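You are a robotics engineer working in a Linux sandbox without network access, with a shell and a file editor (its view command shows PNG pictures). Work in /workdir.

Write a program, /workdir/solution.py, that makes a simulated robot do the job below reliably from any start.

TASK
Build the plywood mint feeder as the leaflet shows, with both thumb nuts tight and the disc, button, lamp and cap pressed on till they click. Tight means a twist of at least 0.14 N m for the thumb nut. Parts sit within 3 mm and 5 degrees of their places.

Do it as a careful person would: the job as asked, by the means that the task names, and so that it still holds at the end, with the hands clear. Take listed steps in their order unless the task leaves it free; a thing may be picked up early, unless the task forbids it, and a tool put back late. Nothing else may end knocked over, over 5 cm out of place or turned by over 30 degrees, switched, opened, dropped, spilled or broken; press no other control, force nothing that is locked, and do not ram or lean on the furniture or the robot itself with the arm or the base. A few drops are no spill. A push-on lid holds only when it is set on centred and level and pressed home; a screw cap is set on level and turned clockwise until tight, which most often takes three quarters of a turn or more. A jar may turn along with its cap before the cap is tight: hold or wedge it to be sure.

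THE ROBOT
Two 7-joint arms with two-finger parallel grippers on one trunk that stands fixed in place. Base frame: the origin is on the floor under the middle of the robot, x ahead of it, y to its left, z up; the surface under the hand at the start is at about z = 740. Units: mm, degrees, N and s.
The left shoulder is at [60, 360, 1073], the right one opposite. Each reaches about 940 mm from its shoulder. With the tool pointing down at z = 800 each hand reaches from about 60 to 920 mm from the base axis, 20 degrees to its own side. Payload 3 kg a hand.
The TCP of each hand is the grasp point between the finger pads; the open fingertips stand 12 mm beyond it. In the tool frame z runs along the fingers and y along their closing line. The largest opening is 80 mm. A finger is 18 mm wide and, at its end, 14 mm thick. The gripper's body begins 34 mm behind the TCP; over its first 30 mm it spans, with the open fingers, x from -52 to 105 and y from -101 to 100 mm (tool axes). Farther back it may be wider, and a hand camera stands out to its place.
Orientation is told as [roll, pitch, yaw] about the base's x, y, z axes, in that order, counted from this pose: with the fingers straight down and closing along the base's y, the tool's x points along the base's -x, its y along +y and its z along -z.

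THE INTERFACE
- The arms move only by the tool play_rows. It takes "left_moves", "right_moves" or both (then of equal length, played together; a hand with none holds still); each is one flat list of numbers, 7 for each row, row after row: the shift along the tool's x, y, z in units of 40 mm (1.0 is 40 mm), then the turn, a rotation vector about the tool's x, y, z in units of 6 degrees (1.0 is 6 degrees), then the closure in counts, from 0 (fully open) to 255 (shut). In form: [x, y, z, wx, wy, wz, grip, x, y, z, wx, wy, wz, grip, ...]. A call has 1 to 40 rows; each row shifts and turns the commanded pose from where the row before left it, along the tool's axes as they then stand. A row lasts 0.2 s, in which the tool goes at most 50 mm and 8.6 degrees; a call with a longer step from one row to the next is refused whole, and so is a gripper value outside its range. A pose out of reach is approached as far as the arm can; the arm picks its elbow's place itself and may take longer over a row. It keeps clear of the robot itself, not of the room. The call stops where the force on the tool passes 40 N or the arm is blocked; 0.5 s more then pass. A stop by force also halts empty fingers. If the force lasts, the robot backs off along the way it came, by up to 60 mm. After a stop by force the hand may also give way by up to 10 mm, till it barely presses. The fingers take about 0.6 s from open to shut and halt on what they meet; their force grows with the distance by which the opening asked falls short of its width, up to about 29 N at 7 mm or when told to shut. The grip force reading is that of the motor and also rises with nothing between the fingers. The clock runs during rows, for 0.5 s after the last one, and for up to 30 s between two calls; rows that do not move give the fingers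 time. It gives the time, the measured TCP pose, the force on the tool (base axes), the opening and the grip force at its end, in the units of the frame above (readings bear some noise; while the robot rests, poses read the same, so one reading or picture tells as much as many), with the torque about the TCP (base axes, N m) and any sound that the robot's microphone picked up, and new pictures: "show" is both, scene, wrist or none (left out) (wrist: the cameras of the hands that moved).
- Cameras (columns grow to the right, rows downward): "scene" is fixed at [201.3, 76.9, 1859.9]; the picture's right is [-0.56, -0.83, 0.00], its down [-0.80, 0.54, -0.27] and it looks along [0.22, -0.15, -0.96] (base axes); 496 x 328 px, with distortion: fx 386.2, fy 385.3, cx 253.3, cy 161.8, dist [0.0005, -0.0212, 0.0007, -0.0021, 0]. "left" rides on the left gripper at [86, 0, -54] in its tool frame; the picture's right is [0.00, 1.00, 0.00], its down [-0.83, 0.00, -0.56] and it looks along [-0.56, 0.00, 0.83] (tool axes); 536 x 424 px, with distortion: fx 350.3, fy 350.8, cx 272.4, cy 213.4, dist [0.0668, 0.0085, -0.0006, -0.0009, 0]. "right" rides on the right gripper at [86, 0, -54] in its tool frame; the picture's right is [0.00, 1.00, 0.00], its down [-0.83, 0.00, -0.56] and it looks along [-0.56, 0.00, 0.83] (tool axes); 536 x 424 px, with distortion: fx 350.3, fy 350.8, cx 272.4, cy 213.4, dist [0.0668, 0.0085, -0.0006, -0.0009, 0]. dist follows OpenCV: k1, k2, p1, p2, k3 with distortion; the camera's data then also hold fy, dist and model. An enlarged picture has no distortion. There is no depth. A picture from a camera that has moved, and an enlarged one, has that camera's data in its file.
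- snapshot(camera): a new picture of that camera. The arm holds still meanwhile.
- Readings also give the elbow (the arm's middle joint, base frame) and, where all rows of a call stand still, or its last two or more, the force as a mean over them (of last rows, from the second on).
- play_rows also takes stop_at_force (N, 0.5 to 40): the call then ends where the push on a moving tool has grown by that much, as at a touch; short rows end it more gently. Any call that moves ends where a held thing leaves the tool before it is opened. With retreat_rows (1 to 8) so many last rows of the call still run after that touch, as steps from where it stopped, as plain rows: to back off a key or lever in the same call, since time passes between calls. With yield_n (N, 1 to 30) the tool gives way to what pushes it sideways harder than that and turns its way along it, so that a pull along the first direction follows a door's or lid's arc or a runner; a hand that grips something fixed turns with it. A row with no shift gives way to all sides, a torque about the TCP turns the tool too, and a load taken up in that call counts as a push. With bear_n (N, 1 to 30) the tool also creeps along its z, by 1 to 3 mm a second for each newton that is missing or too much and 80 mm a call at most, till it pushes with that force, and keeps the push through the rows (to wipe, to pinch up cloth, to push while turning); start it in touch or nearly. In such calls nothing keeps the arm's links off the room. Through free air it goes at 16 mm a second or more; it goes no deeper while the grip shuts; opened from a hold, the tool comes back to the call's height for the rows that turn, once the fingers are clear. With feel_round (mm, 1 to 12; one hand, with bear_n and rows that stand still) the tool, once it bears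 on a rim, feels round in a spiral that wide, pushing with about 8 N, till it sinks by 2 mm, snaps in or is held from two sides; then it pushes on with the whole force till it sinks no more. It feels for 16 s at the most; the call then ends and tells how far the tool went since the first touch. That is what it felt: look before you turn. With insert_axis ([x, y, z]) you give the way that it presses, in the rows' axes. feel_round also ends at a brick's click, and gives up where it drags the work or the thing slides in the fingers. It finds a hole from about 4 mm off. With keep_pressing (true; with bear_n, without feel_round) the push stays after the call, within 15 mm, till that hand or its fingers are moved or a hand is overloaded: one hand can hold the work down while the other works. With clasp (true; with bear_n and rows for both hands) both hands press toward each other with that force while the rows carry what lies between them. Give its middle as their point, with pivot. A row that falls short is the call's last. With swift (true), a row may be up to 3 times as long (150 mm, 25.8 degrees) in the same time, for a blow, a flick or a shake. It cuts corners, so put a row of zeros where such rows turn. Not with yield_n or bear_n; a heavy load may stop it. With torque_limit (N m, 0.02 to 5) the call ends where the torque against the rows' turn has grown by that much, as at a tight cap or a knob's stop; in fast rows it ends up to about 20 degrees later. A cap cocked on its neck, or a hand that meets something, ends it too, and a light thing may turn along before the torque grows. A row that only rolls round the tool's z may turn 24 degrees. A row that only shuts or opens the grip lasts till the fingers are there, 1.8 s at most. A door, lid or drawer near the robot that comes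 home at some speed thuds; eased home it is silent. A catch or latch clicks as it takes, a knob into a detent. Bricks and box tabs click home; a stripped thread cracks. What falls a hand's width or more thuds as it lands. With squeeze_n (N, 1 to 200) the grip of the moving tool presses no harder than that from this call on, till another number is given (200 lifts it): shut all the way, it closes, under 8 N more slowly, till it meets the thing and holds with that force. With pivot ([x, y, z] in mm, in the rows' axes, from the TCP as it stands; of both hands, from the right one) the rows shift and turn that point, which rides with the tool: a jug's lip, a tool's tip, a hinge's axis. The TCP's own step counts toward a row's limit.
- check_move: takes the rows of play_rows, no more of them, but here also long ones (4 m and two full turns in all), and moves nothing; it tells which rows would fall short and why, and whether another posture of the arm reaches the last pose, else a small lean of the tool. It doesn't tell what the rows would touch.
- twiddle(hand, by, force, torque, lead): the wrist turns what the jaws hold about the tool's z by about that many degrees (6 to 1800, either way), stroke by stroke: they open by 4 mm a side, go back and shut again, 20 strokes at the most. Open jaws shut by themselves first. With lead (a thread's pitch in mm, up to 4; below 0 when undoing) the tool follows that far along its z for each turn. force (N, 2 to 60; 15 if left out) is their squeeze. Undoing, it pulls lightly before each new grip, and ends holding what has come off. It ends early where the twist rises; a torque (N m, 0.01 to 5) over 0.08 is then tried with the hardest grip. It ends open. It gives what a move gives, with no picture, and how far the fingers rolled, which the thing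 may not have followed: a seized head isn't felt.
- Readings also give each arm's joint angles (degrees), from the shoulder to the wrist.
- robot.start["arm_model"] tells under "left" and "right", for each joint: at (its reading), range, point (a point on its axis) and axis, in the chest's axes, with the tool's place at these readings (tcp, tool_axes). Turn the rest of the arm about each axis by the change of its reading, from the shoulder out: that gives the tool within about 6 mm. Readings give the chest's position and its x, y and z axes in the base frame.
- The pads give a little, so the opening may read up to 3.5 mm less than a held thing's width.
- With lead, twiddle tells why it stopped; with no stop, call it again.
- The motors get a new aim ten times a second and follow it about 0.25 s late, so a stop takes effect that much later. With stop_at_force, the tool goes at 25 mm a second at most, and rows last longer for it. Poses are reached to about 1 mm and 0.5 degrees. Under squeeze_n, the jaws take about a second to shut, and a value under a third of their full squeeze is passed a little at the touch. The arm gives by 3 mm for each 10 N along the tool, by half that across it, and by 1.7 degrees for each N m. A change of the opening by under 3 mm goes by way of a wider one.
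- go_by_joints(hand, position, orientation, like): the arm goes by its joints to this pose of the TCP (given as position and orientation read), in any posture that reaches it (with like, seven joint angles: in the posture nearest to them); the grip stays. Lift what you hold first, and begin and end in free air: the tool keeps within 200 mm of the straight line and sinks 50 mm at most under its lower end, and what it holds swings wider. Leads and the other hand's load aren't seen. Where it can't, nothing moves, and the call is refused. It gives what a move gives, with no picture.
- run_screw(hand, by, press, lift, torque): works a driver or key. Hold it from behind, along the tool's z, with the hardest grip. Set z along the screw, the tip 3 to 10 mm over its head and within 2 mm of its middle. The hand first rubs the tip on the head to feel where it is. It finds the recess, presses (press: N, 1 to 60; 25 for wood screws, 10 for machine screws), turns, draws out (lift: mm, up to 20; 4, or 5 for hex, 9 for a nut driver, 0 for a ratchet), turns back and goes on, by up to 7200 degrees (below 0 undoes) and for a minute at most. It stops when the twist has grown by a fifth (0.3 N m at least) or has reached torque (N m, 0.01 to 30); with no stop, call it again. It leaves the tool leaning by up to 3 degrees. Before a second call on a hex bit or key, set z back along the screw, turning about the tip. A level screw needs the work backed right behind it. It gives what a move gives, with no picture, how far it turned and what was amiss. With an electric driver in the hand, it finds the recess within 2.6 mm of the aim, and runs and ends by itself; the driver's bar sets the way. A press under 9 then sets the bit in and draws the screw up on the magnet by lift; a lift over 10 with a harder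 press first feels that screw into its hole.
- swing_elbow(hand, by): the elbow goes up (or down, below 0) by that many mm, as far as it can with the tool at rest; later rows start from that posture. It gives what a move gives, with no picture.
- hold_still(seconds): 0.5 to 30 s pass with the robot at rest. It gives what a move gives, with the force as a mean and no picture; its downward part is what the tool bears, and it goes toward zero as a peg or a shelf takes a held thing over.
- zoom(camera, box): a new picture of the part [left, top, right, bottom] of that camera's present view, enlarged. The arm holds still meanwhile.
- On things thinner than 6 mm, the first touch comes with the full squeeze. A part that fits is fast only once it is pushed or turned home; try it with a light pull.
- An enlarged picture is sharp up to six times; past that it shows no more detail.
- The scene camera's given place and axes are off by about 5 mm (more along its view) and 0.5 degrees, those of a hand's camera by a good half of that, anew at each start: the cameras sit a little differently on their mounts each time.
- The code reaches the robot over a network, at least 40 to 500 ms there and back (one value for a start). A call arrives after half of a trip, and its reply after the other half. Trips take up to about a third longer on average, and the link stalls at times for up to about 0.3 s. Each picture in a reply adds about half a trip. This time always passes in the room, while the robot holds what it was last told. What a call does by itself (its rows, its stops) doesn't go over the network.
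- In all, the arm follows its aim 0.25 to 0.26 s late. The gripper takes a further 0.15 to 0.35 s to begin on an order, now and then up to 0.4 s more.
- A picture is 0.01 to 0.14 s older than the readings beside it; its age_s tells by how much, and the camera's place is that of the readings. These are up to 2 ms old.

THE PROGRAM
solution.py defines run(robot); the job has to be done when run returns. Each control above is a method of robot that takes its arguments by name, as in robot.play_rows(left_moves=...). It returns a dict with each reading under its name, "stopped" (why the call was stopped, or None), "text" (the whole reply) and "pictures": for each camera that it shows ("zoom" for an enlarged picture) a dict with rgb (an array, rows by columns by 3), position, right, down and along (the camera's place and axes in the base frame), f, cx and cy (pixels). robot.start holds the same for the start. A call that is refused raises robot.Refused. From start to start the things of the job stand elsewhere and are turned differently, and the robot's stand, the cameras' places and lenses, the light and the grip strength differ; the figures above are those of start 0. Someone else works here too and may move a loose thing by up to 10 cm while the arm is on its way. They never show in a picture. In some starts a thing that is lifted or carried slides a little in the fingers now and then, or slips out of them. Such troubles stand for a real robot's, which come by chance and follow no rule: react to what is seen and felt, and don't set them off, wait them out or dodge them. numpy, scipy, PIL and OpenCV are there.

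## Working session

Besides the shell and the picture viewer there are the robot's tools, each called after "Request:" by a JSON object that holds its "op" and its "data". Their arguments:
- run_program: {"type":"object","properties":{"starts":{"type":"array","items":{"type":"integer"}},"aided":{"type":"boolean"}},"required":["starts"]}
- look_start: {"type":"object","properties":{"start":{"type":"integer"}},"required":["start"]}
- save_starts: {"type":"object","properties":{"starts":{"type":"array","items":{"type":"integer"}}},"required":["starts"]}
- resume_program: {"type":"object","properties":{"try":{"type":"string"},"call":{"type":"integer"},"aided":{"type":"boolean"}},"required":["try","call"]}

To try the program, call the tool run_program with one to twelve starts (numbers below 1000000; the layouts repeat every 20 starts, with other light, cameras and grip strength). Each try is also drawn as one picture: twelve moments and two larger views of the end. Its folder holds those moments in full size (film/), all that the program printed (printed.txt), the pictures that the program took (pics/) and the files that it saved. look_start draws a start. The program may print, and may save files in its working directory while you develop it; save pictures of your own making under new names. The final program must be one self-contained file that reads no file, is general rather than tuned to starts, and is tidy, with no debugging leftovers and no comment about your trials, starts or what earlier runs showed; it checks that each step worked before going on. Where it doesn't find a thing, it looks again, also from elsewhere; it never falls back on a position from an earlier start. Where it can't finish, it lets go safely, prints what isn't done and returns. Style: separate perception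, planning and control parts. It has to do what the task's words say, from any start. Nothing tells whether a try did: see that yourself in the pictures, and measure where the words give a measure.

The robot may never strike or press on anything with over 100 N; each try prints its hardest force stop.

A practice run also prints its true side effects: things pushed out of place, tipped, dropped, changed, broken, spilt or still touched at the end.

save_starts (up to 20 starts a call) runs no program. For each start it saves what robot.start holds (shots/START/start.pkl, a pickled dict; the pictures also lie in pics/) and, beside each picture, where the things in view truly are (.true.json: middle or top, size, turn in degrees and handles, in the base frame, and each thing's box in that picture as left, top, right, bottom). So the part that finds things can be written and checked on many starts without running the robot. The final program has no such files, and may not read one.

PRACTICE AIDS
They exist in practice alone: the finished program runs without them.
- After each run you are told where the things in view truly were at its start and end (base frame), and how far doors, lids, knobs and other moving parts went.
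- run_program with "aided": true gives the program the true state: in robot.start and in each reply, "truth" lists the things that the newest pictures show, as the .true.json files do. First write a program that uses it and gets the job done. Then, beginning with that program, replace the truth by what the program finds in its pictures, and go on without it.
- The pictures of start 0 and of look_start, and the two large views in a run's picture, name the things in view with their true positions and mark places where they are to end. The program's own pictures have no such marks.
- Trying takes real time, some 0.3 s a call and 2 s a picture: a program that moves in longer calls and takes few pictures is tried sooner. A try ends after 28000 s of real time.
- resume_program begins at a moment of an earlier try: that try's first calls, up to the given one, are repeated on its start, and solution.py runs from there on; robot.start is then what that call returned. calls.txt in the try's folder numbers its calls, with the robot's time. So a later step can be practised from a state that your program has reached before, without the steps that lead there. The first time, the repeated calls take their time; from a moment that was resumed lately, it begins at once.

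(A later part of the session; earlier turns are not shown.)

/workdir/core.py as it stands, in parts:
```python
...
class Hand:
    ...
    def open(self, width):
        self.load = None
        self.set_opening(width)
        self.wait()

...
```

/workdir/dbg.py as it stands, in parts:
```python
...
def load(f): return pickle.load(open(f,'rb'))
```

Request:
{"op": "run_program", "data": {"starts": [49,57,48,51,83,87,80,90], "aided": true}}

```text
start 49: the program ran to its end; ended at 1372 s after 570 calls; force stops 0; side effects: none; picture: runs/025_start49/film.png
truly, at the start (base frame, mm): feeder base middle [529.0, 28.0, 751.0], turned -94.0 degrees; side wall middle [420.0, 225.0, 790.0], turned -90.0 degrees; cross brace middle [388.0, 355.0, 758.0], turned -90.0 degrees; side wall middle [420.0, 175.0, 790.0], turned -90.0 degrees; cross brace middle [432.0, 355.0, 758.0], turned -90.0 degrees; servo plate middle [510.0, 355.0, 759.0], turned -90.0 degrees; controller board middle [536.0, 196.0, 756.0], turned -87.0 degrees; block battery middle [710.0, 367.0, 749.0], turned -75.0 degrees; catch dish middle [673.0, 78.0, 750.0], turned -87.0 degrees; hopper bridge middle [382.0, 10.0, 759.0], turned 0.0 degrees; feeder deck middle [435.0, -240.0, 785.0], turned -90.0 degrees; servo middle [553.0, -411.0, 750.0], turned 173.0 degrees; spacer middle [538.0, -157.0, 752.0], turned 45.0 degrees; spacer middle [425.0, -11.0, 752.0], turned 91.0 degrees; hopper tube middle [649.0, -87.0, 782.0], turned 15.0 degrees; start button middle [384.0, -100.0, 756.0], turned 31.0 degrees
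truly, at the end (base frame, mm): feeder base middle [528.0, 27.0, 751.0], turned -95.0 degrees; side wall middle [533.0, 77.0, 791.0], turned -95.0 degrees; cross brace middle [475.0, 32.0, 817.0], turned -95.0 degrees; side wall middle [524.0, -23.0, 791.0], turned -95.0 degrees; cross brace middle [582.0, 23.0, 817.0], turned -95.0 degrees; servo plate middle [528.0, 27.0, 817.0], turned -95.0 degrees; controller board middle [563.0, 25.0, 763.0], turned -95.0 degrees; block battery middle [535.0, 104.0, 756.0], turned -95.0 degrees; catch dish middle [493.0, 41.0, 757.0], turned -170.0 degrees; hopper bridge middle [526.0, 1.0, 866.0], turned -95.0 degrees; feeder deck middle [528.0, 27.0, 855.0], turned -95.0 degrees; spacer middle [469.0, 6.0, 850.0], turned -113.0 degrees; spacer middle [583.0, -4.0, 850.0], turned -166.0 degrees; hopper tube middle [525.0, 1.0, 887.0], turned 64.0 degrees; start button middle [500.0, -44.0, 836.0], turned 130.0 degrees; pilot lamp middle [544.0, -48.0, 836.0], turned 123.0 degrees
Taking up the spacer again: the spacer has left the right hand.
The feeder is built.
calls 570 clock 1372 real 2649 cpu 216

start 57: the program ran to its end; ended at 676 s after 208 calls; force stops 0; side effects: fd wall1 on the floor; picture: runs/025_start57/film.png
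truly, at the start (base frame, mm): feeder base middle [558.0, 123.0, 751.0], turned -84.0 degrees; side wall middle [470.0, 325.0, 790.0], turned -90.0 degrees; cross brace middle [438.0, 455.0, 758.0], turned -90.0 degrees; side wall middle [470.0, 275.0, 790.0], turned -90.0 degrees; cross brace middle [482.0, 455.0, 758.0], turned -90.0 degrees; servo plate middle [560.0, 455.0, 759.0], turned -90.0 degrees; controller board middle [768.0, 476.0, 746.0], turned 117.0 degrees; block battery middle [656.0, 444.0, 749.0], turned -92.0 degrees; catch dish middle [725.0, 181.0, 750.0], turned -92.0 degrees; hopper bridge middle [432.0, 110.0, 759.0], turned 0.0 degrees; feeder deck middle [485.0, -140.0, 785.0], turned -90.0 degrees; servo middle [635.0, -90.0, 769.0], turned -90.0 degrees; spacer middle [720.0, 2.0, 752.0], turned 140.0 degrees; spacer middle [747.0, -221.0, 752.0], turned -54.0 degrees; hopper tube middle [679.0, 93.0, 782.0], turned -81.0 degrees; start button middle [686.0, 43.0, 756.0], turned 81.0 degrees
truly, at the end (base frame, mm): feeder base middle [558.0, 123.0, 751.0], turned -84.0 degrees; side wall middle [564.0, 73.0, 791.0], turned 96.0 degrees; cross brace middle [438.0, 455.0, 758.0], turned -90.0 degrees; side wall middle [215.0, 170.0, 28.0], turned -146.0 degrees; cross brace middle [482.0, 455.0, 758.0], turned -90.0 degrees; servo plate middle [560.0, 455.0, 759.0], turned -90.0 degrees; controller board middle [592.0, 127.0, 763.0], turned -84.0 degrees; block battery middle [550.0, 201.0, 756.0], turned -84.0 degrees; catch dish middle [522.0, 128.0, 757.0], turned -64.0 degrees; hopper bridge middle [432.0, 110.0, 759.0], turned 0.0 degrees; feeder deck middle [485.0, -140.0, 785.0], turned -90.0 degrees; servo middle [635.0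, -90.0, 769.0], turned -90.0 degrees; spacer middle [720.0, 2.0, 752.0], turned 140.0 degrees; spacer middle [747.0, -221.0, 752.0], turned -54.0 degrees; hopper tube middle [679.0, 93.0, 782.0], turned -81.0 degrees; start button middle [686.0, 43.0, 756.0], turned 81.0 degrees
Taking up the wall again: the wall has left the left hand.
Stopped: the wall is not to be found.  Not done: wall, brace, brace, plate, servo, deck, button, lamp, disc, spacer, spacer, bridge, nut, nut, tube, cap.
calls 208 clock 676 real 1218 cpu 231

start 48: the program ran to its end; ended at 1336 s after 554 calls; force stops 1, the hardest at 40 N; side effects: none; picture: runs/025_start48/film.png
truly, at the start (base frame, mm): feeder base middle [497.0, -112.0, 751.0], turned 108.0 degrees; side wall middle [370.0, 125.0, 790.0], turned -90.0 degrees; cross brace middle [338.0, 255.0, 758.0], turned -90.0 degrees; side wall middle [370.0, 75.0, 790.0], turned -90.0 degrees; cross brace middle [382.0, 255.0, 758.0], turned -90.0 degrees; servo plate middle [460.0, 255.0, 759.0], turned -90.0 degrees; controller board middle [310.0, 24.0, 746.0], turned -10.0 degrees; block battery middle [569.0, 307.0, 749.0], turned 142.0 degrees; catch dish middle [557.0, 220.0, 750.0], turned 157.0 degrees; hopper bridge middle [332.0, -90.0, 759.0], turned 0.0 degrees; feeder deck middle [385.0, -340.0, 785.0], turned -90.0 degrees; servo middle [482.0, 60.0, 766.0], turned 176.0 degrees; spacer middle [684.0, -434.0, 752.0], turned 122.0 degrees; spacer middle [288.0, -250.0, 752.0], turned -63.0 degrees; hopper tube middle [634.0, -309.0, 782.0], turned -90.0 degrees; start button middle [636.0, -434.0, 756.0], turned -63.0 degrees
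truly, at the end (base frame, mm): feeder base middle [497.0, -112.0, 751.0], turned 108.0 degrees; side wall middle [512.0, -160.0, 791.0], turned -72.0 degrees; cross brace middle [549.0, -96.0, 817.0], turned -72.0 degrees; side wall middle [482.0, -64.0, 791.0], turned -72.0 degrees; cross brace middle [446.0, -129.0, 817.0], turned -73.0 degrees; servo plate middle [497.0, -113.0, 817.0], turned -72.0 degrees; catch dish middle [534.0, -111.0, 757.0], turned 81.0 degrees; hopper bridge middle [490.0, -88.0, 866.0], turned 108.0 degrees; feeder deck middle [497.0, -112.0, 855.0], turned 108.0 degrees; spacer middle [544.0, -70.0, 850.0], turned 125.0 degrees; spacer middle [436.0, -105.0, 850.0], turned 59.0 degrees; hopper tube middle [490.0, -88.0, 887.0], turned -122.0 degrees; start button middle [496.0, -36.0, 836.0], turned -123.0 degrees; pilot lamp middle [454.0, -49.0, 836.0], turned -118.0 degrees; thumb nut middle [544.0, -70.0, 876.0], turned -21.0 degrees; thumb nut middle [435.0, -105.0, 876.0], turned 145.0 degrees
Taking up the board again: stopped in row 1 (right hand): the force on the tool passed its limit at 40 N (the readings are from after the stop); the commanded pose is now the measured one.
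Taking up the wall again: the wall has left the left hand.
Taking up the nut again: the nut has left the right hand.
Taking up the nut again: the nut has left the right hand.
Taking up the nut again: the nut does not lie as it was first seen.
The feeder is built.
calls 554 clock 1336 real 2444 cpu 245

start 51: the program ran to its end; ended at 751 s after 329 calls; force stops 0; side effects: none; picture: runs/025_start51/film.png
truly, at the start (base frame, mm): feeder base middle [428.0, -91.0, 751.0], turned -96.0 degrees; side wall middle [320.0, 125.0, 790.0], turned -90.0 degrees; cross brace middle [288.0, 255.0, 758.0], turned -90.0 degrees; side wall middle [320.0, 75.0, 790.0], turned -90.0 degrees; cross brace middle [332.0, 255.0, 758.0], turned -90.0 degrees; servo plate middle [410.0, 255.0, 759.0], turned -90.0 degrees; controller board middle [440.0, 101.0, 756.0], turned -90.0 degrees; block battery middle [562.0, 256.0, 749.0], turned 44.0 degrees; catch dish middle [565.0, -10.0, 750.0], turned 166.0 degrees; hopper bridge middle [282.0, -90.0, 759.0], turned 0.0 degrees; feeder deck middle [335.0, -340.0, 785.0], turned -90.0 degrees; servo middle [258.0, -207.0, 766.0], turned -176.0 degrees; spacer middle [690.0, -416.0, 752.0], turned -79.0 degrees; hopper tube middle [558.0, -145.0, 782.0], turned 22.0 degrees; start button middle [563.0, -524.0, 756.0], turned -98.0 degrees; pilot lamp middle [504.0, -514.0, 756.0], turned -177.0 degrees
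truly, at the end (base frame, mm): feeder base middle [428.0, -91.0, 751.0], turned -96.0 degrees; side wall middle [433.0, -42.0, 791.0], turned -96.0 degrees; side wall middle [422.0, -141.0, 791.0], turned -96.0 degrees; cross brace middle [481.0, -97.0, 817.0], turned -96.0 degrees; hopper bridge middle [282.0, -90.0, 759.0], turned 0.0 degrees; feeder deck middle [427.0, -91.0, 855.0], turned -96.0 degrees; spacer middle [368.0, -111.0, 850.0], turned -79.0 degrees; hopper tube middle [558.0, -145.0, 782.0], turned 22.0 degrees; start button middle [398.0, -162.0, 836.0], turned 133.0 degrees; pilot lamp middle [442.0, -166.0, 836.0], turned 76.0 degrees; thumb nut middle [487.0, -555.0, 747.0], turned 120.0 degrees; thumb nut middle [227.0, -316.0, 747.0], turned -135.0 degrees; pocket disc middle [429.0, -82.0, 848.0], turned -97.0 degrees; hopper cap middle [609.0, -354.0, 746.0], turned -96.0 degrees
Taking up the board again: the board has left the left hand.
Taking up the brace again: the brace has left the right hand.
Stopped: no grip brings the spacer to its place.  Not done: spacer, bridge, nut, nut, tube, cap.
calls 329 clock 751 real 1338 cpu 190

start 83: the program ran to its end; ended at 1112 s after 464 calls; force stops 0; side effects: none; picture: runs/025_start83/film.png
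truly, at the start (base frame, mm): feeder base middle [511.0, -73.0, 751.0], turned -92.0 degrees; side wall middle [420.0, 125.0, 790.0], turned -90.0 degrees; cross brace middle [388.0, 255.0, 758.0], turned -90.0 degrees; side wall middle [420.0, 75.0, 790.0], turned -90.0 degrees; cross brace middle [432.0, 255.0, 758.0], turned -90.0 degrees; servo plate middle [510.0, 255.0, 759.0], turned -90.0 degrees; controller board middle [556.0, 119.0, 756.0], turned 89.0 degrees; block battery middle [600.0, 333.0, 749.0], turned 80.0 degrees; catch dish middle [678.0, 222.0, 750.0], turned 107.0 degrees; hopper bridge middle [382.0, -90.0, 759.0], turned 0.0 degrees; feeder deck middle [435.0, -340.0, 785.0], turned -90.0 degrees; servo middle [731.0, -332.0, 766.0], turned -139.0 degrees; spacer middle [353.0, -480.0, 752.0], turned 124.0 degrees; spacer middle [654.0, -213.0, 752.0], turned -46.0 degrees; hopper tube middle [662.0, -69.0, 782.0], turned -141.0 degrees; start button middle [540.0, -512.0, 756.0], turned 126.0 degrees
truly, at the end (base frame, mm): feeder base middle [512.0, -70.0, 751.0], turned -91.0 degrees; side wall middle [513.0, -20.0, 791.0], turned 89.0 degrees; side wall middle [511.0, -120.0, 791.0], turned -91.0 degrees; hopper bridge middle [511.0, -96.0, 866.0], turned -92.0 degrees; feeder deck middle [512.0, -70.0, 855.0], turned -92.0 degrees; hopper tube middle [511.0, -96.0, 887.0], turned 50.0 degrees; start button middle [488.0, -142.0, 836.0], turned -36.0 degrees; pilot lamp middle [532.0, -143.0, 836.0], turned -51.0 degrees; thumb nut middle [568.0, -97.0, 876.0], turned -11.0 degrees; thumb nut middle [454.0, -94.0, 876.0], turned -45.0 degrees; pocket disc middle [512.0, -60.0, 848.0], turned -91.0 degrees; hopper cap middle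 [511.0, -96.0, 928.0], turned -68.0 degrees
Taking up the dish again: the dish does not lie as it was first seen.
Taking up the dish again: the dish does not lie as it was first seen.
Taking up the brace again: the brace does not lie as it was first seen.
Taking up the brace again: the brace does not lie as it was first seen.
The feeder is built.
calls 464 clock 1112 real 2284 cpu 192

start 87: the program ran to its end; ended at 1102 s after 442 calls; force stops 0; side effects: none; picture: runs/025_start87/film.png
truly, at the start (base frame, mm): feeder base middle [431.0, -12.0, 751.0], turned -88.0 degrees; side wall middle [320.0, 225.0, 790.0], turned -90.0 degrees; cross brace middle [288.0, 355.0, 758.0], turned -90.0 degrees; side wall middle [320.0, 175.0, 790.0], turned -90.0 degrees; cross brace middle [332.0, 355.0, 758.0], turned -90.0 degrees; servo plate middle [410.0, 355.0, 759.0], turned -90.0 degrees; controller board middle [532.0, 316.0, 746.0], turned -180.0 degrees; block battery middle [481.0, 419.0, 749.0], turned 127.0 degrees; catch dish middle [589.0, -10.0, 750.0], turned -97.0 degrees; hopper bridge middle [282.0, 10.0, 759.0], turned 0.0 degrees; feeder deck middle [335.0, -240.0, 785.0], turned -90.0 degrees; servo middle [231.0, -166.0, 766.0], turned -112.0 degrees; spacer middle [611.0, -170.0, 752.0], turned 73.0 degrees; spacer middle [601.0, -300.0, 752.0], turned -128.0 degrees; hopper tube middle [586.0, -102.0, 782.0], turned -137.0 degrees; start button middle [549.0, -165.0, 756.0], turned 107.0 degrees
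truly, at the end (base frame, mm): feeder base middle [431.0, -12.0, 751.0], turned -88.0 degrees; side wall middle [430.0, 38.0, 791.0], turned 92.0 degrees; side wall middle [433.0, -62.0, 791.0], turned -88.0 degrees; catch dish middle [395.0, -3.0, 757.0], turned -75.0 degrees; hopper bridge middle [432.0, -38.0, 866.0], turned -89.0 degrees; feeder deck middle [431.0, -12.0, 855.0], turned -88.0 degrees; hopper tube middle [432.0, -38.0, 887.0], turned -162.0 degrees; start button middle [411.0, -86.0, 836.0], turned -9.0 degrees; pilot lamp middle [455.0, -85.0, 836.0], turned -26.0 degrees; thumb nut middle [375.0, -40.0, 876.0], turned 37.0 degrees; thumb nut middle [489.0, -37.0, 876.0], turned -42.0 degrees; pocket disc middle [431.0, -2.0, 848.0], turned -89.0 degrees; hopper cap middle [432.0, -38.0, 928.0], turned 64.0 degrees
Taking up the dish again: the nut is not where it was.
The feeder is built.
calls 442 clock 1102 real 2255 cpu 197

start 80: the program ran to its end; ended at 1069 s after 441 calls; force stops 0; side effects: none; picture: runs/025_start80/film.png
truly, at the start (base frame, mm): feeder base middle [480.0, -39.0, 751.0], turned -94.0 degrees; side wall middle [370.0, 175.0, 790.0], turned -90.0 degrees; cross brace middle [338.0, 305.0, 758.0], turned -90.0 degrees; side wall middle [370.0, 125.0, 790.0], turned -90.0 degrees; servo plate middle [460.0, 305.0, 759.0], turned -90.0 degrees; controller board middle [489.0, 151.0, 756.0], turned -101.0 degrees; block battery middle [523.0, 308.0, 749.0], turned 94.0 degrees; catch dish middle [624.0, -5.0, 750.0], turned -93.0 degrees; hopper bridge middle [332.0, -40.0, 759.0], turned 0.0 degrees; feeder deck middle [385.0, -290.0, 785.0], turned -90.0 degrees; servo middle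 [455.0, -451.0, 766.0], turned -151.0 degrees; spacer middle [649.0, -254.0, 752.0], turned 100.0 degrees; spacer middle [289.0, -85.0, 752.0], turned 11.0 degrees; hopper tube middle [628.0, -367.0, 782.0], turned 48.0 degrees; start button middle [632.0, -434.0, 756.0], turned -32.0 degrees; pilot lamp middle [281.0, -176.0, 756.0], turned 117.0 degrees
truly, at the end (base frame, mm): feeder base middle [480.0, -39.0, 751.0], turned -94.0 degrees; side wall middle [477.0, -89.0, 791.0], turned 86.0 degrees; cross brace middle [426.0, -35.0, 817.0], turned -94.0 degrees; side wall middle [483.0, 11.0, 791.0], turned -94.0 degrees; cross brace middle [534.0, -42.0, 817.0], turned -94.0 degrees; servo plate middle [480.0, -39.0, 817.0], turned -94.0 degrees; controller board middle [514.0, -40.0, 763.0], turned -93.0 degrees; catch dish middle [445.0, -26.0, 757.0], turned 160.0 degrees; hopper bridge middle [478.0, -64.0, 866.0], turned -94.0 degrees; feeder deck middle [480.0, -39.0, 855.0], turned -94.0 degrees; spacer middle [535.0, -69.0, 850.0], turned -104.0 degrees; spacer middle [421.0, -61.0, 850.0], turned -172.0 degrees; hopper tube middle [478.0, -65.0, 887.0], turned -45.0 degrees; start button middle [454.0, -110.0, 836.0], turned 75.0 degrees; pilot lamp middle [497.0, -113.0, 836.0], turned 41.0 degrees; thumb nut middle [535.0, -68.0, 876.0], turned 81.0 degrees
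The feeder is built.
calls 441 clock 1068 real 2195 cpu 184

start 90: the program ran to its end; ended at 1095 s after 485 calls; force stops 0; side effects: none; picture: runs/025_start90/film.png
truly, at the start (base frame, mm): feeder base middle [626.0, -28.0, 751.0], turned -95.0 degrees; side wall middle [520.0, 175.0, 790.0], turned -90.0 degrees; cross brace middle [488.0, 305.0, 758.0], turned -90.0 degrees; side wall middle [520.0, 125.0, 790.0], turned -90.0 degrees; cross brace middle [532.0, 305.0, 758.0], turned -90.0 degrees; servo plate middle [610.0, 305.0, 759.0], turned -90.0 degrees; controller board middle [645.0, 157.0, 756.0], turned -97.0 degrees; block battery middle [764.0, 316.0, 749.0], turned -120.0 degrees; catch dish middle [765.0, 50.0, 750.0], turned -18.0 degrees; hopper bridge middle [482.0, -40.0, 759.0], turned 0.0 degrees; feeder deck middle [535.0, -290.0, 785.0], turned -90.0 degrees; servo middle [775.0, -387.0, 766.0], turned -68.0 degrees; spacer middle [635.0, -204.0, 752.0], turned -12.0 degrees; spacer middle [744.0, -442.0, 752.0], turned 28.0 degrees; hopper tube middle [769.0, -175.0, 782.0], turned 104.0 degrees; start button middle [702.0, -454.0, 756.0], turned 62.0 degrees
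truly, at the end (base frame, mm): feeder base middle [626.0, -28.0, 751.0], turned -95.0 degrees; side wall middle [621.0, -78.0, 791.0], turned -95.0 degrees; controller board middle [660.0, -30.0, 763.0], turned -95.0 degrees; hopper bridge middle [624.0, -54.0, 866.0], turned -96.0 degrees; feeder deck middle [625.0, -28.0, 855.0], turned -95.0 degrees; spacer middle [567.0, -48.0, 850.0], turned 47.0 degrees; spacer middle [679.0, -60.0, 850.0], turned 166.0 degrees; hopper tube middle [623.0, -53.0, 887.0], turned 108.0 degrees; start button middle [597.0, -98.0, 836.0], turned 154.0 degrees; pilot lamp middle [640.0, -102.0, 836.0], turned 175.0 degrees; thumb nut middle [680.0, -59.0, 876.0], turned 72.0 degrees; thumb nut middle [566.0, -48.0, 876.0], turned -163.0 degrees; pocket disc middle [627.0, -18.0, 848.0], turned -95.0 degrees; hopper cap middle [623.0, -53.0, 928.0], turned 9.0 degrees
Taking up the disc again: the fingers do not close on the disc as they should.
Taking up the disc again: the disc does not lie as it was first seen.
The feeder is built.
calls 485 clock 1095 real 2320 cpu 198
```

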